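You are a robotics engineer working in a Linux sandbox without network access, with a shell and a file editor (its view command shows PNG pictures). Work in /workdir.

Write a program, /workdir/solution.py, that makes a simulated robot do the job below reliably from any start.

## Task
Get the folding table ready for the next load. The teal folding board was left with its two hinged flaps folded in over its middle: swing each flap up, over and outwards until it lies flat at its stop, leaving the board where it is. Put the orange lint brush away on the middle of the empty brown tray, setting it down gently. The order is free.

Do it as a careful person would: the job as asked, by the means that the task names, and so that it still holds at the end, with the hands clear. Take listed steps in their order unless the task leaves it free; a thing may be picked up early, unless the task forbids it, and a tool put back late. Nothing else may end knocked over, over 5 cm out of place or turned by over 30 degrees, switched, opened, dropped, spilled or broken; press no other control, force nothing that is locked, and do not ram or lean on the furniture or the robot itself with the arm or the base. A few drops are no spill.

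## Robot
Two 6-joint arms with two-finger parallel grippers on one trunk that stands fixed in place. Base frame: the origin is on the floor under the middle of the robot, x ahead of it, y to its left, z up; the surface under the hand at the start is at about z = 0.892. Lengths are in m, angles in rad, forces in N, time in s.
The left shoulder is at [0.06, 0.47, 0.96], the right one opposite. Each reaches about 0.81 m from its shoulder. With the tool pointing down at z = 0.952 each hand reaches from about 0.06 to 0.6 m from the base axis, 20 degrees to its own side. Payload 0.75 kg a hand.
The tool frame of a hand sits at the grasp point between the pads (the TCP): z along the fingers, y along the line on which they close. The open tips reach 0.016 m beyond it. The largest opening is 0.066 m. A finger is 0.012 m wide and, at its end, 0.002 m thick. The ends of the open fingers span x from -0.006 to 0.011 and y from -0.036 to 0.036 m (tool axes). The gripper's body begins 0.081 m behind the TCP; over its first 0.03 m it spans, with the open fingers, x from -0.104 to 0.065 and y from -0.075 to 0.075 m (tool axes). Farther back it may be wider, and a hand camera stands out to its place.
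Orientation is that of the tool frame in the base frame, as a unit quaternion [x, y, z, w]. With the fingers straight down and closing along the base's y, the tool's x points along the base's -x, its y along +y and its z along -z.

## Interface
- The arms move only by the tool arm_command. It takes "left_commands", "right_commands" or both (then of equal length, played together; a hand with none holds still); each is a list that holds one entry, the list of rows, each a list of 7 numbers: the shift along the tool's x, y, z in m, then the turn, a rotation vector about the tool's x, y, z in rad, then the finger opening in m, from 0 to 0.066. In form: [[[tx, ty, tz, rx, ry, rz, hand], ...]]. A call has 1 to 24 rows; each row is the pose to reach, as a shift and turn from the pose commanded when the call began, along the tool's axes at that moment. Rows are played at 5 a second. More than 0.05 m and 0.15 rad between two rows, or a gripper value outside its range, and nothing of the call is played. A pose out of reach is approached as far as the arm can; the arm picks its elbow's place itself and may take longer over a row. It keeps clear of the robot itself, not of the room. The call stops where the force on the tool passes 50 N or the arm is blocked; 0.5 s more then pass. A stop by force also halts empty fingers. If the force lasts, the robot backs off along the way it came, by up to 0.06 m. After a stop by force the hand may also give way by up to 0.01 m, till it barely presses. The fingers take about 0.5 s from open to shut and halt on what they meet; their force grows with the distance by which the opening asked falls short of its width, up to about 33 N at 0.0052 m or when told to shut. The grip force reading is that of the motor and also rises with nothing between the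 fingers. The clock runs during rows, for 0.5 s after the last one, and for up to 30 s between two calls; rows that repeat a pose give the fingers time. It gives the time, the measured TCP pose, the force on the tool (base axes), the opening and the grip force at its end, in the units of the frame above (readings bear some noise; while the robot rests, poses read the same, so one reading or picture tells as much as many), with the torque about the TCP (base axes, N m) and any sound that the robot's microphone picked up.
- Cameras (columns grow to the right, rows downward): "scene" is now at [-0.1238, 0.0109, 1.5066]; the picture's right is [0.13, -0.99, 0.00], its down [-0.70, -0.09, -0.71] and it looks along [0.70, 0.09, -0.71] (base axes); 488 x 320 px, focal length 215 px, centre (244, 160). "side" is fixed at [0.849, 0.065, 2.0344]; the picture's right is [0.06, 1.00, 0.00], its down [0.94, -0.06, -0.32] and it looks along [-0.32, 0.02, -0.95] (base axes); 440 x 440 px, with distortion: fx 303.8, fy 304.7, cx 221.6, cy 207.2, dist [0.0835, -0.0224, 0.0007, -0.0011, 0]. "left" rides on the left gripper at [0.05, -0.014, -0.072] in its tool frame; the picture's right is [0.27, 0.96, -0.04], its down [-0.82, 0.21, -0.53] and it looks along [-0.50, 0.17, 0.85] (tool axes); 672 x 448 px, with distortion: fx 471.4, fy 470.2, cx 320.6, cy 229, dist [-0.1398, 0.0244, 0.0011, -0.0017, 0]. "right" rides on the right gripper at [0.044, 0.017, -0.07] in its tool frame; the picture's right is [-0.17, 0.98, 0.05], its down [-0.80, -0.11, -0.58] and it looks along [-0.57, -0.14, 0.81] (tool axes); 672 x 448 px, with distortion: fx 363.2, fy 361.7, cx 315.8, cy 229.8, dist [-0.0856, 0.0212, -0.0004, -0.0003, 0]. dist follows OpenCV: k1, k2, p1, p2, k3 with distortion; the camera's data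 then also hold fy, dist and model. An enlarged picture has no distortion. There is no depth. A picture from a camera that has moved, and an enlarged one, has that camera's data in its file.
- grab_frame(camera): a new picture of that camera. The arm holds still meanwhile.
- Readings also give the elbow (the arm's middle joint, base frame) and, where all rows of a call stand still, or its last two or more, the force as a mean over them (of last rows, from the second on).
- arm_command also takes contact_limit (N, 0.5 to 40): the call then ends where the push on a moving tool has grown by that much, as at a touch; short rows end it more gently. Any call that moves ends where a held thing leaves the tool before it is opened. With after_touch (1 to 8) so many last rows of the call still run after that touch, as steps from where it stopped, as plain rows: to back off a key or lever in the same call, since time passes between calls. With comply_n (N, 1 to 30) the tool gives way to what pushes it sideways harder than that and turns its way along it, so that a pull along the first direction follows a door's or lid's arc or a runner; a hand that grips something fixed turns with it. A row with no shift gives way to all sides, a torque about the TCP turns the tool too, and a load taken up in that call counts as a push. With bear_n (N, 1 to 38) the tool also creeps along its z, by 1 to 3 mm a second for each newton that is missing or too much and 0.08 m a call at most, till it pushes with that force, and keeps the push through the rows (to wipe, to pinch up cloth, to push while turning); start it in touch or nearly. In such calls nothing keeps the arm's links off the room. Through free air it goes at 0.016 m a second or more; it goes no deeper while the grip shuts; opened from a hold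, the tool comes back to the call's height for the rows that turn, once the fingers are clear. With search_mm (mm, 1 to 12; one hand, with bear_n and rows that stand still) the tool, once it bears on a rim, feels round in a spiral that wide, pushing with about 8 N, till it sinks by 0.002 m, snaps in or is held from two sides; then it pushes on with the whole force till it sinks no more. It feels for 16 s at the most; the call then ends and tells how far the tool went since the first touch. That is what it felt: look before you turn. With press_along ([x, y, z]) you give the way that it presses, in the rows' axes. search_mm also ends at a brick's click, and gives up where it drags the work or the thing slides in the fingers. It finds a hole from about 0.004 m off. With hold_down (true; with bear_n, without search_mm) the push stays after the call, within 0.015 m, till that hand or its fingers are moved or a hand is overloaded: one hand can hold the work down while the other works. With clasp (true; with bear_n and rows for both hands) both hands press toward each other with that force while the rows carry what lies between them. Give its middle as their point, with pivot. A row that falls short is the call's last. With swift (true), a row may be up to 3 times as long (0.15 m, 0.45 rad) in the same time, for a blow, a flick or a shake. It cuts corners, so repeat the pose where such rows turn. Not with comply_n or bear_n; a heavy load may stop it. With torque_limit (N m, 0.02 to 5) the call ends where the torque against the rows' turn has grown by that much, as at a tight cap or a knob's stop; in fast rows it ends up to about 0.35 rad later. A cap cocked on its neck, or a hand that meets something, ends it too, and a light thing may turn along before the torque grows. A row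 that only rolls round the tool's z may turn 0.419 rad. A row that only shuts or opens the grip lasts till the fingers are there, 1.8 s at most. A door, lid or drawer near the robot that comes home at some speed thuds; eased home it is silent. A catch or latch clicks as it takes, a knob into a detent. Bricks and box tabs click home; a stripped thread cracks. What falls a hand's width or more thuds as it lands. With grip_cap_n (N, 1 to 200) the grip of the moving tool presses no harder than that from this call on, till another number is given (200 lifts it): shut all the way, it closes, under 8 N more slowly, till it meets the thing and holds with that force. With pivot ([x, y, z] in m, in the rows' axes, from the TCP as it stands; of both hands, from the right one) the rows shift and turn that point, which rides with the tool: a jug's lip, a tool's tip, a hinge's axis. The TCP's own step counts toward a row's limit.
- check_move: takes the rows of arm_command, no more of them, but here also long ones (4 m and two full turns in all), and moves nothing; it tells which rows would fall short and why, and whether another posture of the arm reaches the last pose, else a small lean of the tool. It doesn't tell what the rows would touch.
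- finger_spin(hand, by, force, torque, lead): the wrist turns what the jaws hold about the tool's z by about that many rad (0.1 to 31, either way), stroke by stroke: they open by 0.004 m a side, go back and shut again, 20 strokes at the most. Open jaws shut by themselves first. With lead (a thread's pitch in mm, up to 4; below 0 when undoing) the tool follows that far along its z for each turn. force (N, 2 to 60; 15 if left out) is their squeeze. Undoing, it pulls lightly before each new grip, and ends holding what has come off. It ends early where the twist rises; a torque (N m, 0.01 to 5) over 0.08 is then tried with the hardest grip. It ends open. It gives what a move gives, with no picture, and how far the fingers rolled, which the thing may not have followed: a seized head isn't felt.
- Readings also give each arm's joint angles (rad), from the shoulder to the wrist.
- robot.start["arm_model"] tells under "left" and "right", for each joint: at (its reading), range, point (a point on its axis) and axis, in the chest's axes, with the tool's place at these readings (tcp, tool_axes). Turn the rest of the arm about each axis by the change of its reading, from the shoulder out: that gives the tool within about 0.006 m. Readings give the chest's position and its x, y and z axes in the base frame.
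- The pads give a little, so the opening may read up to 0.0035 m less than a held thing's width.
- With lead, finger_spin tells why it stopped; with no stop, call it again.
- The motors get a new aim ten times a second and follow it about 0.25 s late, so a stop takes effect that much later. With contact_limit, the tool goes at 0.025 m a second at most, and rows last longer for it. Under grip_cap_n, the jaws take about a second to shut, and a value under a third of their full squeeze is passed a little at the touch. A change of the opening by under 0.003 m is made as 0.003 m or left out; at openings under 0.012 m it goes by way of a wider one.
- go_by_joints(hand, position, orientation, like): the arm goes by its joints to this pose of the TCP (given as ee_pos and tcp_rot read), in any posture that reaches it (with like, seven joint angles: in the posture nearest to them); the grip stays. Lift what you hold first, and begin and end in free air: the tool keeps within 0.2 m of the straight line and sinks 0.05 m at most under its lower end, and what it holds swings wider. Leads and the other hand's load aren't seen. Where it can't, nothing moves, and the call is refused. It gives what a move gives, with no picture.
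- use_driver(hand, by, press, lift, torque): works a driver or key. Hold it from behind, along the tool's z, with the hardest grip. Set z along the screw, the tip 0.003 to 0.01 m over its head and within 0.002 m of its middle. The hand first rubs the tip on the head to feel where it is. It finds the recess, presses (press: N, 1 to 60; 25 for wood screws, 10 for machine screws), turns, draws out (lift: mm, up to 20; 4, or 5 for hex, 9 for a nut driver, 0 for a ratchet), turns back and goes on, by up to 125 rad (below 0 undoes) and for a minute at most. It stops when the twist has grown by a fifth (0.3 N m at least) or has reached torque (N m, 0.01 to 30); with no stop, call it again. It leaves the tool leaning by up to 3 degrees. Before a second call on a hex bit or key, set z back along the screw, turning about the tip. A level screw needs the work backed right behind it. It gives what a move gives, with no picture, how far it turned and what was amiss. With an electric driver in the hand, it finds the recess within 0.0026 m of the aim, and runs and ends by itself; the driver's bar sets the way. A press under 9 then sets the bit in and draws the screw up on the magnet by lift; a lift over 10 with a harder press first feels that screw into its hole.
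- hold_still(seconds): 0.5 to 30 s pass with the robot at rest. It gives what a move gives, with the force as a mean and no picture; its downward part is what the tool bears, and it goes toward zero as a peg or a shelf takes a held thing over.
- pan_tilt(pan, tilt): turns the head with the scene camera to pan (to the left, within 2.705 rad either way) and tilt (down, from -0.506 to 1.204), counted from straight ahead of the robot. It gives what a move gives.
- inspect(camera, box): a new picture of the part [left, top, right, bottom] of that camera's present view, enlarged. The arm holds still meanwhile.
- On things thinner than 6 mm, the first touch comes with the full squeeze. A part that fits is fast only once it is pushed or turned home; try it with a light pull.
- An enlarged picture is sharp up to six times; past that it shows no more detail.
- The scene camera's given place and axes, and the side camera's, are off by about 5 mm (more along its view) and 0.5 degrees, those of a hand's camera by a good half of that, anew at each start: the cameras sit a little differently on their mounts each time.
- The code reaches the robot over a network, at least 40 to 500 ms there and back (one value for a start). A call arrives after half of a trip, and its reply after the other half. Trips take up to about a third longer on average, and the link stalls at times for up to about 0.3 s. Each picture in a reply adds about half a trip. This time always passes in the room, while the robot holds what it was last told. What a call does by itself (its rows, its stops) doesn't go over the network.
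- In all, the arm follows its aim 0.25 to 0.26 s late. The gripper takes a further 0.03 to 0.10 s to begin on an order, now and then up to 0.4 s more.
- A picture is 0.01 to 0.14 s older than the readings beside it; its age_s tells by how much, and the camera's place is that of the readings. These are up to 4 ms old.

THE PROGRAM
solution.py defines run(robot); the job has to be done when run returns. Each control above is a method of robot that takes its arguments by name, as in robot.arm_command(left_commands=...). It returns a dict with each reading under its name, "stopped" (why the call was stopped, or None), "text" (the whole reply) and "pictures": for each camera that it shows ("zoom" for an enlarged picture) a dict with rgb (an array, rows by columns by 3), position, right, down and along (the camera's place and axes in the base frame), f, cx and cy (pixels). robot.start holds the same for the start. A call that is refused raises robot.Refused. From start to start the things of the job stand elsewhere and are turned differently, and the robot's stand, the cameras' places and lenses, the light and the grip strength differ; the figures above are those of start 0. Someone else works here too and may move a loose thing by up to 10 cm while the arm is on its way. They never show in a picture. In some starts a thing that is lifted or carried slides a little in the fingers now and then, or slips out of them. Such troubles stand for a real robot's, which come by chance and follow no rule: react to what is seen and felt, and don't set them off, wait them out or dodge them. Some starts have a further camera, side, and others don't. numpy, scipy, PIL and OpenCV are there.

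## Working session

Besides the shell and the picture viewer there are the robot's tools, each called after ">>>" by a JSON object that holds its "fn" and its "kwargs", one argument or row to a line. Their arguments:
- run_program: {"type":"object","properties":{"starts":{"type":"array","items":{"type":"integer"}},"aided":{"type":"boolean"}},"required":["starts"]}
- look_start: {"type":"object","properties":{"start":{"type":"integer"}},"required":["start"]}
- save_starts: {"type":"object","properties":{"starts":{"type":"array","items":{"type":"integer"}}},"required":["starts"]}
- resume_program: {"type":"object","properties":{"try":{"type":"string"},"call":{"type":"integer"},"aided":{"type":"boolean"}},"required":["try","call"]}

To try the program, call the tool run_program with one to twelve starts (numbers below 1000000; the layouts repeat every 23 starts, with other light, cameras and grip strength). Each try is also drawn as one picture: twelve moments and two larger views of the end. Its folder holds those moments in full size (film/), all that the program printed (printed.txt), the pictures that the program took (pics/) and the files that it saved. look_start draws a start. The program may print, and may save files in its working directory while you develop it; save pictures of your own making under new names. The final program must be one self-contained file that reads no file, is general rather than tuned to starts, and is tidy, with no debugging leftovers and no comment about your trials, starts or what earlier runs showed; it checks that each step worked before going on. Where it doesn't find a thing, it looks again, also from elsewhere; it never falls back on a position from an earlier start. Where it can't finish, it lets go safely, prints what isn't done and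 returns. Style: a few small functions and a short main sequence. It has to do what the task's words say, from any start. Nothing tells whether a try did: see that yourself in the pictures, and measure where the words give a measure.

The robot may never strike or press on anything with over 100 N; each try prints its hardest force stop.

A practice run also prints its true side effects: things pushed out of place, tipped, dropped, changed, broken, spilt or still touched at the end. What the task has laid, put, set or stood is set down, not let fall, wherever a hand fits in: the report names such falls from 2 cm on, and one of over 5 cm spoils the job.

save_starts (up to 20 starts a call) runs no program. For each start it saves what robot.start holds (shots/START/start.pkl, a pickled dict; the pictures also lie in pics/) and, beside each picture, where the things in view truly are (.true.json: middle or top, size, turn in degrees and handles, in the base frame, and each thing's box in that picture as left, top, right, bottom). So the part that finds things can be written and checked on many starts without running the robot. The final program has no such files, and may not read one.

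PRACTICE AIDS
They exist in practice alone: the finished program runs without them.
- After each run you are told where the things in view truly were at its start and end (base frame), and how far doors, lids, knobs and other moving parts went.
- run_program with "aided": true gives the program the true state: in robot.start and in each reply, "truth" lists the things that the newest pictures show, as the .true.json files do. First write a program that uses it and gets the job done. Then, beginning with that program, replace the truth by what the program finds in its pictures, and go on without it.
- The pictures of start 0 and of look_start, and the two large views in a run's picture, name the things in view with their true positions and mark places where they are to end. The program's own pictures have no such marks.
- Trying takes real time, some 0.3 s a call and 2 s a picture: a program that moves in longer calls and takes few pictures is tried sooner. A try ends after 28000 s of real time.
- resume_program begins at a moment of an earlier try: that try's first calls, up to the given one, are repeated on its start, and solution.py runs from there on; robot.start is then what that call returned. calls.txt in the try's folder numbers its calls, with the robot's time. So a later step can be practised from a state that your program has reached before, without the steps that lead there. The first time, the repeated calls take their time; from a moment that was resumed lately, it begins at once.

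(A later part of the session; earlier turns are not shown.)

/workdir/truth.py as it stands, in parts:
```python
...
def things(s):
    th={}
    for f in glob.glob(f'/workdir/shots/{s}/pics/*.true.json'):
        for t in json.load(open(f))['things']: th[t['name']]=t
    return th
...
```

View /workdir/v/a.png

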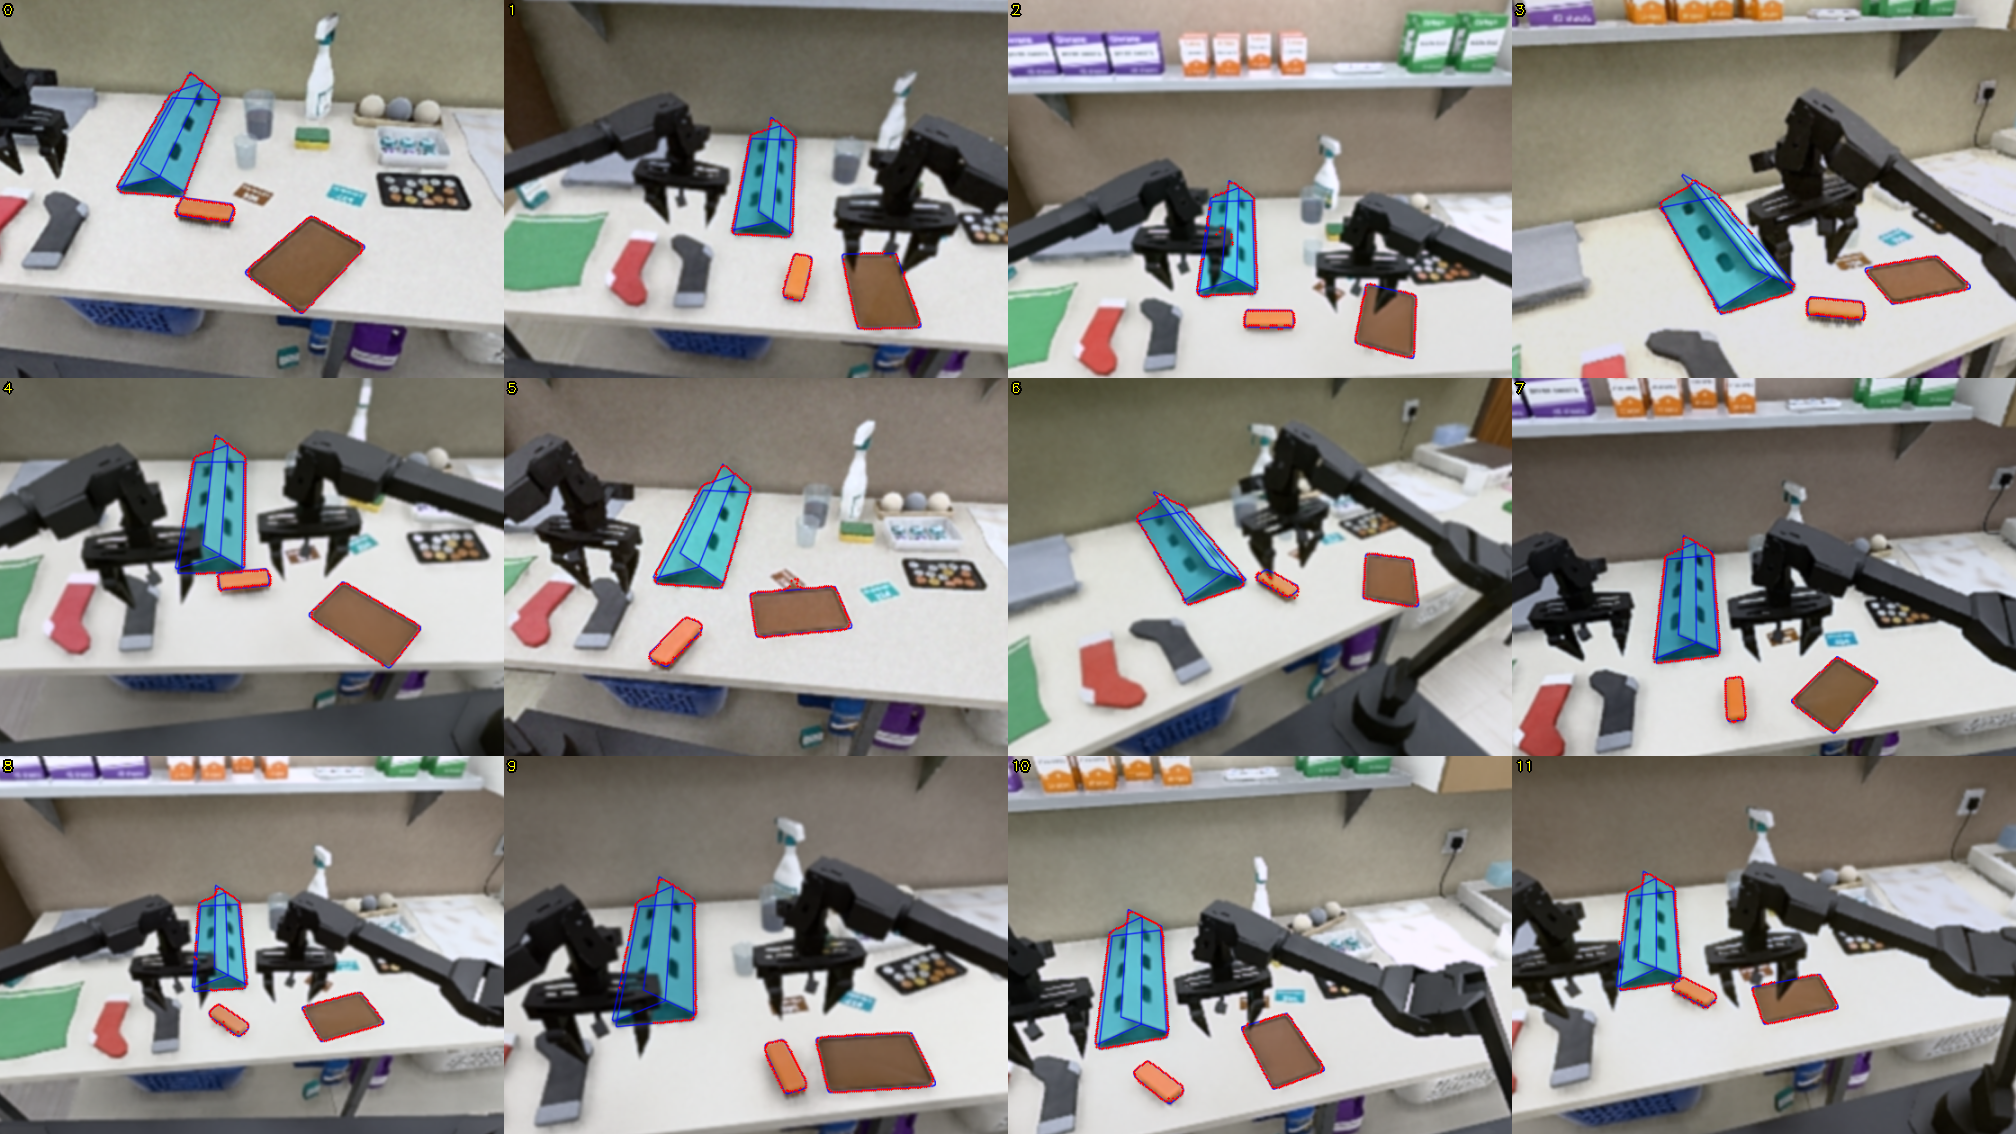

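```bash
cd /workdir && ls && cat p1_vision.py
```

```text
__pycache__
an1.py
an2.py
an3.py
an4.py
an5.py
dbg.py
kin.py
mont.py
p1_vision.py
pics
runs
shots
solution.py
start0
summ.py
truth.py
v
vis.py
"""Puts the lint brush on the middle of the tray and opens both flaps of the folding board.

Things are found by fitting their shapes to coloured outlines in the pictures. The board, seen by the
head and by a hand, gives the table's height and that arm's error. A flap is led over between the
half-open fingers and slides off the lower finger onto the table.
"""
import itertools
from dataclasses import dataclass, replace

import cv2
import numpy as np
from scipy import ndimage
from scipy.optimize import least_squares
from scipy.spatial import ConvexHull
from scipy.spatial.distance import cdist
from scipy.spatial.transform import Rotation

UP = np.array([0.0, 0.0, 1.0])
SIDES = {"left": 1, "right": -1}

# The gripper, in tool axes (m).
OPEN, TIP = 0.066, 0.016
FINGER = np.array([[x, y, TIP] for x in (-0.003, 0.0067) for y in (0.033, 0.035)]
                  + [[x, y, -0.03] for x in (-0.0175, 0.0165) for y in (0.0365, 0.0536)])

# The board, in units of the distance between its hinges.
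BOARD_LENGTH, HINGE_HEIGHT, FLAP_WIDTH, FLAP_OFFSET, PLATE = 3.077, 0.067, 0.738, 0.0455, 0.031
# Flap angles (rad) count from flat and open; at BALANCED a flap's weight is over its hinge.
FLAT, BALANCED, FOLDED = np.radians([4.0, 97.0, 160.0])

# The brush and the tray, in units of their lengths.
BRUSH_WIDTH, BRISTLES, BRUSH_HEIGHT = 0.367, 0.11, 0.3
TRAY_WIDTH, TRAY_FLOOR, TRAY_HEIGHT = 0.65, 0.02, 0.07


class Failed(Exception):
    """A step did not work out."""


# ---------------------------------------------------------------- shapes

def heading(yaw):
    return np.array([np.cos(yaw), np.sin(yaw), 0.0])


def box(xs, ys, zs):
    return np.array(list(itertools.product(xs, ys, zs)), float)


def rounded_box(width, bottom, top, radius):
    signs = box(*[(-1, 1)] * 3)
    core = signs * (np.array([1, width, top - bottom]) / 2 - radius) + UP * (top + bottom) / 2
    bulge = box(*[(0, 1)] * 3)[1:]
    bulge *= radius / np.linalg.norm(bulge, axis=1, keepdims=True)
    return (core[:, None] + signs[:, None] * bulge).reshape(-1, 3)


def board_shape(left, right):
    plate = box((0, BOARD_LENGTH), (0.018, FLAP_WIDTH), (-PLATE / 2, PLATE / 2)) - FLAP_OFFSET * UP
    flaps = [(Rotation.from_rotvec([angle, 0, 0]).apply(plate) + [0, 0.5, HINGE_HEIGHT]) * [1, sign, 1]
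             for sign, angle in ((1, left), (-1, right))]
    return [box((0, BOARD_LENGTH), (-0.482, 0.482), (0.004, 0.004 + PLATE))] + flaps


SHAPES = {"brush": [rounded_box(BRUSH_WIDTH, BRISTLES, BRUSH_HEIGHT, 0.06)],
          "tray": [rounded_box(TRAY_WIDTH, 0.02, TRAY_HEIGHT + 0.01, 0.025)]}
USUAL_SIZE = {"board": 0.165, "brush": 0.12, "tray": 0.2}
FOOTPRINT = {"board": 4.5, "brush": 0.5, "tray": 0.68}


@dataclass(frozen=True)
class Thing:
    """A thing on the table. Its place is under its middle; the board's is under its near end."""
    name: str
    place: np.ndarray
    yaw: float
    size: float
    left: float = FOLDED
    right: float = FOLDED - 0.33

    def changed(self, by):
        return Thing(self.name, self.place + by[:3], *(by[3:] + [self.yaw, self.size, self.left, self.right]))

    def parts(self):
        """Corner points of each convex part, in the base frame."""
        shape = board_shape(self.left, self.right) if self.name == "board" else SHAPES[self.name]
        axes = np.array([heading(self.yaw), heading(self.yaw + np.pi / 2), UP])
        return [self.place + self.size * part @ axes for part in shape]

    def apart(self, other):
        return np.linalg.norm((self.place - other.place)[:2])


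# ---------------------------------------------------------------- seeing

class View:
    """A picture, white-balanced on the table top, with its camera."""

    def __init__(self, reply):
        (picture,) = reply["pictures"].values()
        self.place = np.array(picture["position"], float)
        self.axes = np.array([picture["right"], picture["down"], picture["along"]], float).T
        self.focal = picture["f"]
        self.lens = np.array([[self.focal, 0, picture["cx"] - 0.5],
                              [0, picture.get("fy", self.focal), picture["cy"] - 0.5], [0, 0, 1]])
        self.distortion = np.array(picture.get("dist", np.zeros(5)), float)
        image = cv2.GaussianBlur(np.float32(picture["rgb"]), (0, 0), 0.8)
        paleness = image.min(axis=2)
        self.image = image / np.median(image[paleness >= np.percentile(paleness, 85)], axis=0)
        hue, saturation, value = cv2.split(cv2.cvtColor(self.image, cv2.COLOR_RGB2HSV))
        warm = (abs(hue - 28) < 22) & (saturation > 0.2) & (value > 0.22)
        vivid = value * (1 + saturation) > 1.19
        teal = (abs(hue - 186) < 24) & (saturation > 0.3) & (value > 0.15)
        self.masks = {"board": teal, "brush": warm & vivid, "tray": warm & ~vivid & (value < 0.85),
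                      "robot": (value < 0.3) & (value * saturation < 0.11)}

    def rays(self, pixels):
        """Image-plane coordinates of pixels, free of the lens."""
        return cv2.undistortPoints(np.float64(pixels).reshape(-1, 1, 2), self.lens, self.distortion)[:, 0]

    def on_plane(self, pixels, height):
        ways = np.c_[self.rays(pixels), np.ones(len(pixels))] @ self.axes.T
        return self.place + ways * (height - self.place[2]) / np.minimum(ways[:, 2:], -0.05)

    def frame_around(self, points, margin):
        local = (points - self.place) @ self.axes @ self.lens.T
        pixels = local[:, :2] / local[:, 2:]
        corners = np.clip([pixels.min(axis=0) - margin, pixels.max(axis=0) + margin], 0, self.image.shape[1::-1])
        return corners.astype(int).ravel().tolist()

    def blobs(self, name):
        mask = cv2.morphologyEx(np.uint8(self.masks[name]), cv2.MORPH_OPEN, np.ones((3, 3), np.uint8))
        contours = cv2.findContours(mask, cv2.RETR_EXTERNAL, cv2.CHAIN_APPROX_NONE)[0]
        return [contour[:, 0] for contour in contours if len(contour) >= 20]

    def outline(self, name, blobs):
        """Rays through the blobs' edges, leaving out where something hides the thing or the picture ends."""
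        pixels = np.vstack(blobs)
        along = np.vstack([np.roll(blob, -3, 0) - np.roll(blob, 3, 0) for blob in blobs])
        outward = along[:, ::-1] * [-1, 1] / (np.linalg.norm(along, axis=1, keepdims=True) + 1e-9)

        def sample(layer, offsets, beyond):
            at = np.float32(pixels[:, None] + outward[:, None] * np.array(offsets)[:, None])
            return cv2.remap(np.float32(layer), at, None, cv2.INTER_LINEAR, borderValue=beyond)

        hiding = self.masks["robot"] | self.masks["brush"] | self.masks[name]
        free = sample(hiding, [3, 4, 5], 1).max(axis=1) < 0.5
        colours = sample(self.image, np.linspace(-2, 3, 11), 0)
        colours -= colours[:, -1:].copy()
        share = np.einsum("nkc,nc->nk", colours, colours[:, 0])
        share = np.clip(share / (share[:, :1] + 1e-9), 0, 1)
        edge = (pixels + outward * (share.sum(axis=1, keepdims=True) / 2 - 2.25))[free]
        if len(edge) < 15:
            raise Failed(f"the {name} is hidden")
        return self.rays(edge[::1 + len(edge) // 400])

    def misses(self, parts, rays, place=None, axes=None):
        """By how many pixels each ray passes outside the parts' silhouette."""
        place, axes = (self.place, self.axes) if place is None else (place, axes)
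        distances = []
        for part in parts:
            local = (part - place) @ axes
            flat = local[:, :2] / np.maximum(local[:, 2:], 0.005)
            hull = flat[cv2.convexHull(np.float32(flat), returnPoints=False)[:, 0]]
            edges = np.roll(hull, -1, 0) - hull
            normals = edges[:, ::-1] * [1, -1] / (np.linalg.norm(edges, axis=1, keepdims=True) + 1e-12)
            distances.append((rays @ normals.T - (hull * normals).sum(axis=1)).max(axis=1))
        return self.focal * np.min(distances, axis=0)


def fit(misses, spread):
    """The change, likely within spread, that best removes the misses; its cost; the share that then fits."""
    spread = np.array(spread, float)
    basis = np.diag(spread)[:, spread > 0]

    def residuals(x, tolerance):
        miss = misses(basis @ x) / tolerance
        return np.r_[np.sign(miss) * np.sqrt(np.log1p(miss ** 2) * 150 / len(miss)), x]

    x = np.zeros(basis.shape[1])
    for tolerance in (20, 6, 2):
        result = least_squares(residuals, x, args=(tolerance,), max_nfev=25, ftol=1e-4)
        x = result.x
    return basis @ x, result.cost, np.mean(abs(misses(basis @ x)) < 3)


def match(view, rays, guesses, spread):
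    """The thing that explains an outline best, starting from each of the guesses."""
    fits = [(guess, *fit(lambda by: view.misses(guess.changed(by).parts(), rays), spread)) for guess in guesses]
    guess, change, _, share = min(fits, key=lambda entry: entry[2])
    if share < 0.6:
        raise Failed(f"nothing in view has the shape of the {guess.name}")
    return guess.changed(change)


def detect(view, name, table):
    """A rough guess at a thing: the patch of its colour, within the arms' range, nearest to its size."""
    size, found = USUAL_SIZE[name], []
    for blob in view.blobs(name):
        patch = np.float32(view.on_plane(blob, table + 0.02)[:, :2])
        oddness = abs(np.log(1e-6 + cv2.contourArea(cv2.convexHull(patch)) / (FOOTPRINT[name] * size ** 2)))
        if oddness < 0.95 and 0.15 < patch[:, 0].min() < 0.75 and abs(patch[:, 1]).min() < 1.1:
            found.append((oddness, patch))
    if not found:
        raise Failed(f"the {name} is not in view")
    patch = min(found, key=lambda entry: entry[0])[1]
    middle, (length, width), degrees = cv2.minAreaRect(patch)
    yaw = (np.radians(degrees) + (length > width) * np.pi / 2) % np.pi - np.pi / 2
    place = np.array([*middle, table])
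    if name == "board":
        place -= heading(yaw) * max(length, width) / 2
    return Thing(name, place, yaw, size)


def outline_near(view, thing):
    """The outline of all patches of the thing's colour that lie mostly where it is expected."""
    slack = view.focal * 0.05 / np.linalg.norm(thing.place - view.place) + 0.1 * view.focal * (thing.name == "board")
    blobs = [blob for blob in view.blobs(thing.name)
             if np.median(view.misses(thing.parts(), view.rays(blob))) < slack]
    if not blobs:
        raise Failed(f"the {thing.name} is not where it was")
    longest = max(map(len, blobs))
    return view.outline(thing.name, [blob for blob in blobs if len(blob) > 0.25 * longest])
```

```bash
cd /workdir && cat kin.py && cat solution.py && cat truth.py && cat dbg.py && cat mont.py
```

```text
import numpy as np
from scipy.spatial.transform import Rotation as Rot
UP=np.array([0,0,1.])
class Kin:
    def __init__(s,side):
        s.sh=np.array([0.06,0.47 if side=='left' else -0.47,0.96]); m=-1 if side=='left' else 1
        s.sign=np.array([m,1,1,m,1,m]); s.L1,s.L2,s.L3,s.b=0.3059,0.3,0.1998,0.196
    def q(s,raw): return np.delete(np.array(raw),2)*s.sign
    def fk(s,q):
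        R=(Rot.from_euler('ZY',[q[0],q[1]+q[2]])*Rot.from_euler('ZYZ',q[3:])).as_matrix()
        r=s.L1*np.sin(q[1]+s.b)+s.L2*np.sin(q[1]+q[2]); h=s.L1*np.cos(q[1]+s.b)+s.L2*np.cos(q[1]+q[2])
        return s.sh+[r*np.cos(q[0]),r*np.sin(q[0]),h]+s.L3*R[:,2],R
    def ik(s,p,R):
        w=p-s.L3*R[:,2]-s.sh; d=np.linalg.norm(w); q0=np.arctan2(w[1],w[0]); a=np.arctan2(np.hypot(*w[:2]),w[2])
        up=a-np.arccos(np.clip((s.L1**2+d*d-s.L2**2)/(2*s.L1*d),-1,1)); fo=a+np.arccos(np.clip((s.L2**2+d*d-s.L1**2)/(2*s.L2*d),-1,1))
        e=(Rot.from_euler('ZY',[q0,fo]).inv()*Rot.from_matrix(R)).as_euler('ZYZ')
        return np.array([q0,up-s.b,fo-up+s.b,*e]),d
def aim(yaw,pitch,roll):
    return Rot.from_euler('ZYZ',[yaw,np.pi/2+pitch,roll]).as_matrix()
import numpy as np, os, sys, time, pickle
sys.path.insert(0,'/workdir')
from kin import *
np.set_printoptions(precision=4,suppress=True,linewidth=200)
DOWN=np.diag([-1.,1,-1])
LOG=[]
class Arm:
    def __init__(s,robot,side):
        s.robot,s.side=robot,side; s.k=Kin(side)
        s.p=np.array([0.33,0.47 if side=='left' else -0.47,1.15]); s.R=DOWN; s.g=0.066
        s.r=robot.go_by_joints(hand=side,position=s.p.tolist(),orientation=[0,1,0,0])
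    def go(s,p,R=None,g=None,step=0.02,**kw):
        R=s.R if R is None else R; g=s.g if g is None else g
        d=s.R.T@(p-s.p); w=Rot.from_matrix(s.R.T@R).as_rotvec()
        n=int(min(24,max(1,np.ceil(np.linalg.norm(d)/step),np.ceil(np.linalg.norm(w)/.12))))
        rows=[[*map(float,d*i/n),*map(float,w*i/n),g] for i in range(1,n+1)]
        q0=s.k.q(s.r[s.side+'_joint angles'])
        qb=s.k.ik(s.p+s.R@d*(n-1)/n,s.R@Rot.from_rotvec(w*(n-1)/n).as_matrix())[0]
        s.r=r=s.robot.arm_command(**{s.side+'_commands':[rows]},**kw)
        s.p,s.R,s.g=np.array(p),R,g
        q=s.k.q(r[s.side+'_joint angles']); qc=s.k.ik(s.p,s.R)[0]
        print(s.side,'t',r['t'],'err',np.array(r[s.side+'_ee_pos'])-p,'moved',q-q0,'last',qc-qb,'lag',qc-q,r['stopped'],[l for l in r['text'].split('\n') if not l.startswith(('left','right','chest','head','t:'))])
        LOG.append(('move',s.side,r,s.p,s.R))
        return r
def tr(r):
    print('    ',[(t['name'][14:],t['now'],t['pivot']) for t in r['truth'] if 'flap' in t['name']])
def run(robot):
    T={t['name']:t for t in robot.start['truth']}
    LOG.append(('start',robot.start))
    L,Rr=T['folding board left flap'],T['folding board right flap']
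    pl,pr=np.array(L['pivot']),np.array(Rr['pivot'])
    v=pl-pr;W=np.linalg.norm(v);v/=W;u=np.array([v[1],-v[0],0]);z=np.array([0,0,1.])
    front=(pl+pr)/2-1.54*W*u-0.067*W*z
    arms=[Arm(robot,'left'),Arm(robot,'right')]
    def zoom(cam,c,half):
        pic=robot.start['pictures'][cam]; d=c-pic['position']; k=pic['f']/(d@pic['along'])
        x,y=pic['cx']+k*d@pic['right'],pic['cy']+k*d@pic['down']; h=half*k; H,Wd=pic['rgb'].shape[:2]
        r=robot.inspect(camera=cam,box=[int(max(0,x-h)),int(max(0,y-h)),int(min(Wd,x+h)),int(min(H,y+h))]); LOG.append(('zoom',cam,r)); return r
    zoom('scene',front+0.2*u+0.04*z,0.22)
    for a in arms:
        if np.linalg.norm(front-a.k.sh)>0.85: continue
        az=np.arctan2(*(front-a.k.sh)[1::-1])
        for yaw,pitch,roll,back,h in [(az*.5,1.1,0,0.12,0.2),(az*.7,0.95,0,0.12,0.13),(az*.7,0.9,0.9,0.10,0.13),(az*.7,0.9,-0.9,0.10,0.13),(az*.7,0.8,-1.6,0.10,0.16),(az*.7,0.95,0,0.06,0.12),(az*.7,0.8,1.6,0.10,0.16),(az*0.3,1.4,0,0.14,0.2)]:
            R=aim(yaw,pitch,roll); p=front-back*np.array([np.cos(yaw),np.sin(yaw),0])+h*z
            if a.k.ik(p,R)[1]>0.595: print('skip'); continue
            r=a.go(p,R)
            LOG.append(('hand',a.side,robot.grab_frame(camera=a.side),r))
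        a.go(np.array([0.33,a.k.sh[1],1.15]),DOWN)
    a=arms[0] if front[1]>-0.1 else arms[1]
    az=np.arctan2(*(front-a.k.sh)[1::-1])
    R=aim(az,0.7 if abs(az)<.4 else 0.5,0)
    def P(ang,r,ins): 
        ang=np.radians(ang); return pr+u*(-1.54*W+ins)+r*(-v*np.cos(ang)+z*np.sin(ang))
    a.go(P(150,0.7*W,-0.05)+[0,0,0.05],R,0.0)
    a.go(P(151,0.7*W,-0.03),step=0.01)
    a.go(P(151,0.7*W,0.006),step=0.006)
    tr(zoom('side',front,0.15))
    for ang in (135,115,125,105,97,91,85,79,70):
        r=a.go(P(ang,0.63*W,0.008),step=0.006)
        tr(zoom('side',front,0.2))
    r=robot.hold_still(seconds=2); print(r['text'][-200:])
    tr(zoom('side',front,0.3))
    a.go(np.array([0.33,a.k.sh[1],1.15]),DOWN)
    tr(zoom('scene',front+0.2*u+0.04*z,0.22))
    pickle.dump(LOG,open('log.pkl','wb'))
import json,glob,pickle,numpy as np
def things(s):
    th={}
    for f in glob.glob(f'/workdir/shots/{s}/pics/*.true.json'):
        for t in json.load(open(f))['things']: th[t['name']]=t
    return th
def board(th):
    L,R=th['folding board left flap'],th['folding board right flap']
    pl,pr=np.array(L['pivot']),np.array(R['pivot'])
    v=pl-pr;W=np.linalg.norm(v);v/=W;u=np.array([v[1],-v[0],0])
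    return pl,pr,u,v,W,L,R
if __name__=='__main__':
  for s in range(20):
    th=things(s);pl,pr,u,v,W,L,R=board(th);z=th['lint brush']['foot_top_z'][0]
    B=np.array([u,v,[0,0,1]])
    cup=th.get('dosing cup')
    print(s,'W %.3f'%W,'yaw %.3f'%np.arctan2(u[1],u[0]),'piv %.3f'%((pl[2]-z)/W),np.round(B@(L['centre']-pl)/W,3),np.round(B@(L['handles'][0]-pl)/W,3),np.round(B@(R['centre']-pr)/W,3),np.round(B@(R['handles'][0]-pr)/W,3), np.round(B@(cup['centre']-pr),3) if cup else '', round(th['lint brush']['size'][0]/th['amenity tray']['size'][0],3),round(th['lint brush']['size'][0]/W,3))
import cv2,numpy as np
from scipy.spatial import ConvexHull
def overlay(view,parts,rays=None,place=None,axes=None,sc=1):
    place,axes=(view.place,view.axes) if place is None else (place,axes)
    im=cv2.resize(np.uint8(np.clip(view.image[:,:,::-1]*225,0,255)),None,fx=sc,fy=sc,interpolation=cv2.INTER_CUBIC)
    def px(r): return (cv2.projectPoints(np.c_[r,np.ones(len(r))],np.zeros(3),np.zeros(3),view.lens,view.distortion)[0][:,0]+.5)*sc-.5
    for p in parts:
        l=(p-place)@axes; f=l[:,:2]/np.maximum(l[:,2:],.005); h=f[cv2.convexHull(np.float32(f),returnPoints=False)[:,0]]
        for a,b in zip(h,np.roll(h,-1,0)):
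            L=np.linspace(a,b,200); L=L[np.hypot(*L.T)<1.3]
            if len(L)>1: cv2.polylines(im,[np.int32(px(L)*16)],False,(255,0,0),1,cv2.LINE_AA,4)
    if rays is not None:
        for x,y in px(rays): cv2.circle(im,(int(round(x)),int(round(y))),1,(0,0,255),-1)
    return im
import sys,cv2,numpy as np
def mont(files,cols,out,scale=1,labels=None):
    ims=[cv2.imread(f) if isinstance(f,str) else f for f in files]
    ims=[cv2.resize(i,None,fx=scale,fy=scale,interpolation=cv2.INTER_CUBIC if scale>1 else cv2.INTER_AREA) for i in ims]
    h=max(i.shape[0] for i in ims);w=max(i.shape[1] for i in ims)
    rows=(len(ims)+cols-1)//cols
    M=np.zeros((rows*h,cols*w,3),np.uint8)
    for k,i in enumerate(ims):
        M[k//cols*h:k//cols*h+i.shape[0],k%cols*w:k%cols*w+i.shape[1]]=i
        l=labels[k] if labels else (files[k][-28:] if isinstance(files[k],str) else str(k))
        cv2.putText(M,str(l),(k%cols*w+3,k//cols*h+14),0,.45,(0,0,0),3);cv2.putText(M,str(l),(k%cols*w+3,k//cols*h+14),0,.45,(0,255,255),1)
    cv2.imwrite(out,M)
if __name__=='__main__':
    mont(sys.argv[4:],int(sys.argv[2]),sys.argv[1],float(sys.argv[3]))
```

```bash
cd /workdir && ls runs runs/004_start0 runs/004_start0/pics | head -80; cat an5.py; cat an4.py; cat vis.py | head -120
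```

```text
runs:
002_start0
003_start0
004_start0
004_start4
004_start7

runs/004_start0:
calls.txt
film
film.png
log.pkl
pics
printed.txt
solution.py

runs/004_start0/pics:
000_left.json
000_left.png
000_right.json
000_right.png
000_scene.json
000_scene.png
000_side.json
000_side.png
003_zoom.json
003_zoom.png
005_left.json
005_left.png
008_left.json
008_left.png
010_left.json
010_left.png
013_left.json
013_left.png
015_left.json
015_left.png
018_left.json
018_left.png
020_left.json
020_left.png
023_left.json
023_left.png
029_zoom.json
029_zoom.png
032_zoom.json
032_zoom.png
034_zoom.json
034_zoom.png
036_zoom.json
036_zoom.png
039_zoom.json
039_zoom.png
041_zoom.json
041_zoom.png
043_zoom.json
043_zoom.png
045_zoom.json
045_zoom.png
048_zoom.json
048_zoom.png
050_zoom.json
050_zoom.png
052_zoom.json
052_zoom.png
055_zoom.json
055_zoom.png
from p1_vision import *; import pickle,time; from mont import mont; from truth import things; from vis import true_board; from dbg import overlay
np.set_printoptions(precision=1,suppress=True,linewidth=220)
ims=[]
for s in range(20):
    st=pickle.load(open(f'shots/{s}/start.pkl','rb')); th=things(s); z=th['lint brush']['foot_top_z'][0]
    v=View({'pictures':{'a':st['pictures']['scene']}}); P=[];R=[]; print(s,end=' ')
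    for n,tn in (('board',0),('brush','lint brush'),('tray','amenity tray')):
        t=Thing(n,*true_board(th)) if n=='board' else Thing(n,np.r_[th[tn]['centre'][:2],z],np.radians(th[tn]['yaw']),th[tn]['size'][0])
        try:
            t0=time.time(); g=detect(v,n,z); r=outline_near(v,g); f=match(v,r,[g],[.05,.05,0,.3,.02,.1*(n=='board'),.1*(n=='board')]); P+=f.parts();R.append(r)
            print('|',n,(g.place-t.place)[:2]*1e3,(f.place-t.place)[:2]*1e3,'%.1f %.3f'%((np.degrees(f.yaw-t.yaw)+90)%180-90,f.size/t.size),np.degrees([f.left,f.right]) if n=='board' else '','%.2fs'%(time.time()-t0),end=' ')
        except Failed as e: print('|',e,end=' ')
    print(); ims.append(overlay(v,P,np.vstack(R),sc=2)[60:480,200:760])
mont(ims[:12],4,'v/a.png',.9)
from kin import *; import pickle
np.set_printoptions(precision=4,suppress=True,linewidth=220)
rows=[]
for s in (0,4,7):
    L=pickle.load(open(f'runs/004_start{s}/log.pkl','rb')); prev={}
    for e in L:
        if e[0]!='move': continue
        if 'out of reach' in e[2]['text']: break
        k=Kin(e[1]); q=k.q(e[2][e[1]+'_joint angles']); qc=k.ik(e[3],e[4])[0]
        if e[1] in prev:
            p0,R0=prev[e[1]]; w=Rot.from_matrix(R0.T@e[4]).as_rotvec()
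            qb=k.ik(p0+(e[3]-p0)*.8,R0@Rot.from_rotvec(w*.8).as_matrix())[0]
            p,R=k.fk(q); wr=np.hypot(*(p-.2*R[:,2]-k.sh)[:2]); tr=np.hypot(*(p-k.sh)[:2])
            rows.append((s,e[1],qc-qb,qc-q,wr,tr,q))
        prev[e[1]]=(e[3],e[4])
for j in range(6):
    for sg in (1,-1):
        R=[r for r in rows if r[2][j]*sg>0.004]
        lever=np.array([(r[4]+r[5])/2 for r in R]); y=np.array([r[3][j] for r in R])
        A=np.c_[np.ones(len(R)),lever]; c=np.linalg.lstsq(A,y,rcond=None)[0]
        print(j,sg,len(R),'mean %.4f sd %.4f'%(y.mean(),y.std()),'fit',c,'sd %.4f'%(y-A@c).std())
import numpy as np, cv2
from scipy.spatial.transform import Rotation as Rot
from scipy.optimize import least_squares
from scipy import ndimage
UP=np.array([0,0,1.])
class View:
    def __init__(s,pic):
        s.rgb=pic['rgb']; s.pos=np.array(pic['position'],float)
        s.axes=Rot.from_matrix(np.array([pic['right'],pic['down'],pic['along']]).T).as_matrix()
        s.K=np.array([[pic['f'],0,pic['cx']-.5],[0,pic.get('fy',pic['f']),pic['cy']-.5],[0,0,1]]); s.dist=np.array(pic.get('dist',np.zeros(5)),float)
        im=cv2.GaussianBlur(s.rgb.astype(np.float32),(0,0),0.8)
        lo=im.min(2); s.white=np.median(im[lo>=np.percentile(lo,80)],0)
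        s.im=im/s.white
        s.h,s.s,s.v=cv2.split(cv2.cvtColor(s.im,cv2.COLOR_RGB2HSV))
    def norm(s,px): return cv2.undistortPoints(np.float64(px).reshape(-1,1,2),s.K,s.dist).reshape(-1,2)
    def pix(s,P,pos=None,axes=None):
        c=(P-(s.pos if pos is None else pos))@(s.axes if axes is None else axes)
        return cv2.projectPoints(c.reshape(-1,3),np.zeros(3),np.zeros(3),s.K,s.dist)[0].reshape(-1,2)
    def teal(s): return (abs(s.h-186)<24)&(s.s>0.3)&(s.v>0.15)
    def outline(s,m):
        c=max(cv2.findContours(m.astype(np.uint8),cv2.RETR_EXTERNAL,cv2.CHAIN_APPROX_NONE)[0],key=cv2.contourArea)[:,0].astype(float)
        t=np.roll(c,-3,0)-np.roll(c,3,0); n=np.c_[-t[:,1],t[:,0]]/(np.linalg.norm(t,axis=1)[:,None]+1e-9)
        o=np.round(c+4*n).astype(int); H,W=m.shape
        ok=(o>=0).all(1)&(o<[W,H]).all(1); o=np.clip(o,0,[W-1,H-1])
        ok&=(s.v[o[:,1],o[:,0]]>0.3)&(s.s[o[:,1],o[:,0]]<0.45)
        return (c+.5*n)[ok]
def box(a,b,c): return np.array([[x,y,z] for x in a for y in b for z in c])
def parts(o,yaw,W,ang=(160,140.8),k=(0.018,0.738,0.030,0.061,3.077,0.482,0.036)):
    P=[box((0,k[4]),(-k[5],k[5]),(0.004,k[6]))]
    for sg,a in zip((1,-1),ang):
        f=box((0,k[4]),k[:2],(-k[3],-k[2]))@Rot.from_euler('x',a,degrees=True).as_matrix().T+[0,.5,.067]
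        P.append(f*[1,sg,1])
    R=Rot.from_euler('z',yaw).as_matrix()
    return [o+W*p@R.T for p in P]
def sil(P,pos,axes,pts):
    out=[]
    for p in P:
        c=(p-pos)@axes; q=c[:,:2]/np.maximum(c[:,2:],0.01)
        q=q[cv2.convexHull(q.astype(np.float32),returnPoints=False)[:,0]]
        e=np.roll(q,-1,0)-q; n=np.c_[e[:,1],-e[:,0]]/np.linalg.norm(e,axis=1)[:,None]
        out.append((pts@n.T-(q*n).sum(1)).max(1))
    return np.min(out,0)
def draw(v,P,pos,axes,px=None,sc=1):
    im=cv2.resize(v.rgb[:,:,::-1].copy(),None,fx=sc,fy=sc,interpolation=cv2.INTER_CUBIC)
    for p in P:
        for i in range(8):
            for b in (1,2,4):
                if not i&b:
                    L=np.linspace(p[i],p[i|b],30); c=(L-pos)@axes; L=L[(c[:,2]>0.02)&(np.hypot(c[:,0],c[:,1])<1.5*c[:,2])]
                    if len(L)>1: cv2.polylines(im,[np.int32(((v.pix(L,pos,axes)+.5)*sc-.5)*16)],False,(0,0,255),1,cv2.LINE_AA,4)
    if px is not None:
        for x,y in px: cv2.circle(im,(int((x+.5)*sc),int((y+.5)*sc)),0,(0,255,255))
    return im
def true_board(truth):
    T={t['name']:t for t in truth} if isinstance(truth,list) else truth
    pl,pr=np.array(T['folding board left flap']['pivot']),np.array(T['folding board right flap']['pivot'])
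    v=pl-pr;W=np.linalg.norm(v);v/=W;u=np.array([v[1],-v[0],0])
    hl,hr=np.array(T['folding board left flap']['handles'][0]),np.array(T['folding board right flap']['handles'][0])
    M=np.array([[1.5385,.5,.067],[1.5385,-.5,.067],[1.5385-1.344,.5-.639,.067+.281],[1.5385-1.344,-.5+.513,.067+.476]])
    X=np.array([pl,pr,hl,hr])
    r=least_squares(lambda x:(x[:3]+x[4]*M@Rot.from_euler('z',x[3]).as_matrix().T-X).ravel(),[.6,0,.8,0,.16]).x
    return r[:3],r[3],r[4]
```

View /workdir/start0/pics/000_scene.png

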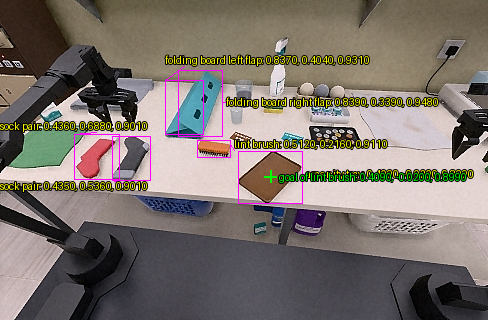

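```bash
cd /workdir && python3 -c "
from truth import *
import json
th=things(0)
for k,t in th.items(): print(json.dumps(t))
"; sed -n 1,200p an3.py
```

```text
{"name": "folding board right flap", "centre": [0.839, 0.339, 0.948], "handles": [[0.615, 0.374, 0.982]], "moves": "turns", "axis": [-1.0, -0.02, 0.0], "pivot": [0.84, 0.295, 0.903], "now": 140.8, "shut_open": [0.0, 160.0], "box": [47, 327, 127, 480]}
{"name": "folding board left flap", "centre": [0.837, 0.404, 0.931], "handles": [[0.615, 0.349, 0.95]], "moves": "turns", "axis": [1.0, 0.02, 0.0], "pivot": [0.836, 0.461, 0.903], "now": 160.0, "shut_open": [0.0, 160.0], "box": [83, 304, 243, 485]}
{"name": "lint brush", "centre": [0.512, 0.216, 0.911], "size": [0.131, 0.048, 0.039], "yaw": -95.0, "tilt": 0, "foot_top_z": [0.892, 0.931], "box": [-47, 145, 19, 184]}
{"name": "amenity tray", "centre": [0.409, -0.02, 0.899], "size": [0.218, 0.142, 0.015], "yaw": 145.0, "tilt": 0, "foot_top_z": [0.892, 0.907]}
{"name": "sock pair", "centre": [0.436, 0.688, 0.901], "corners": [[0.362, 0.733, 0.901], [0.321, 0.628, 0.901], [0.548, 0.657, 0.901], [0.552, 0.724, 0.901]], "top_z": 0.911, "box": [503, 20, 677, 292]}
{"name": "laundry token", "centre": [0.64, -0.359, 0.897], "size": [0.026, 0.026, 0.002], "yaw": 103.0, "tilt": 0, "foot_top_z": [0.896, 0.898]}
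from vis import *; import pickle; from mont import mont
from scipy.sparse import lil_matrix
np.set_printoptions(precision=2,suppress=True,linewidth=220)
D=[]
for s in range(20):
    st=pickle.load(open(f'shots/{s}/start.pkl','rb'))
    for side in('left','right'):
        v=View(st['pictures'][side]); R=Rot.from_quat(st[side+'_tcp_rot']).as_matrix(); p=np.array(st[side+'_ee_pos'])
        pos,axes=(v.pos-p)@R,R.T@v.axes
        m=v.v<0.3; PX=[]
        for c in cv2.findContours(m.astype(np.uint8),cv2.RETR_LIST,cv2.CHAIN_APPROX_NONE)[0]:
            if len(c)<500: continue
            c=c[:,0].astype(float); t=np.roll(c,-3,0)-np.roll(c,3,0); n=np.c_[-t[:,1],t[:,0]]/(np.linalg.norm(t,axis=1)[:,None]+1e-9)
            out=ndimage.map_coordinates(v.v,(c+4*n).T[::-1],order=1)
            PX.append((c+1.2*n)[out>0.7])
        px=np.vstack(PX); tips=v.pix(np.array([[0,-.033,.016],[0,.033,.016]]),pos,axes)
        px=px[np.linalg.norm(px[:,None]-tips,axis=2).min(1)<0.3*v.K[0,0]]
        if len(px)>250: D.append((v,pos,axes,px,v.norm(px[::4])))
def fingers(k):
    f=np.array([[k[0],33,16],[k[1],33,16],[k[0],35,16],[k[1],35,16],[k[2],k[4],-30],[k[3],k[4],-30],[k[2],k[5],-30],[k[3],k[5],-30]])/1e3
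    return [f,f*[1,-1,1]]
k=np.array([-6,6,-8,15,33,50.]); T=np.zeros((len(D),3))
def res(x):
    k=x[:6];T=x[6:].reshape(-1,3)
    return np.concatenate([np.r_[sil(fingers(k),pos+t/1e3,axes,pts)*400,t/3] for (v,pos,axes,px,pts),t in zip(D,T)])
S=lil_matrix((len(res(np.r_[k,T.ravel()])),6+T.size));S[:,:6]=1;i=0
for j,d in enumerate(D): n=len(d[4])+3;S[i:i+n,6+3*j:9+3*j]=1;i+=n
x=np.r_[k,T.ravel()]
for fs in(10,2): r=least_squares(res,x,jac_sparsity=S,loss='cauchy',f_scale=fs,max_nfev=150); x=r.x
T=x[6:].reshape(-1,3);print(len(D),x[:6],T.mean(0),T.std(0),abs(T).max(0),np.median(abs(r.fun)))
mont([draw(d[0],fingers(x[:6]),d[1]+t/1e3,d[2],d[3]) for d,t in list(zip(D,T))[:4]],2,'v/a.png')
```

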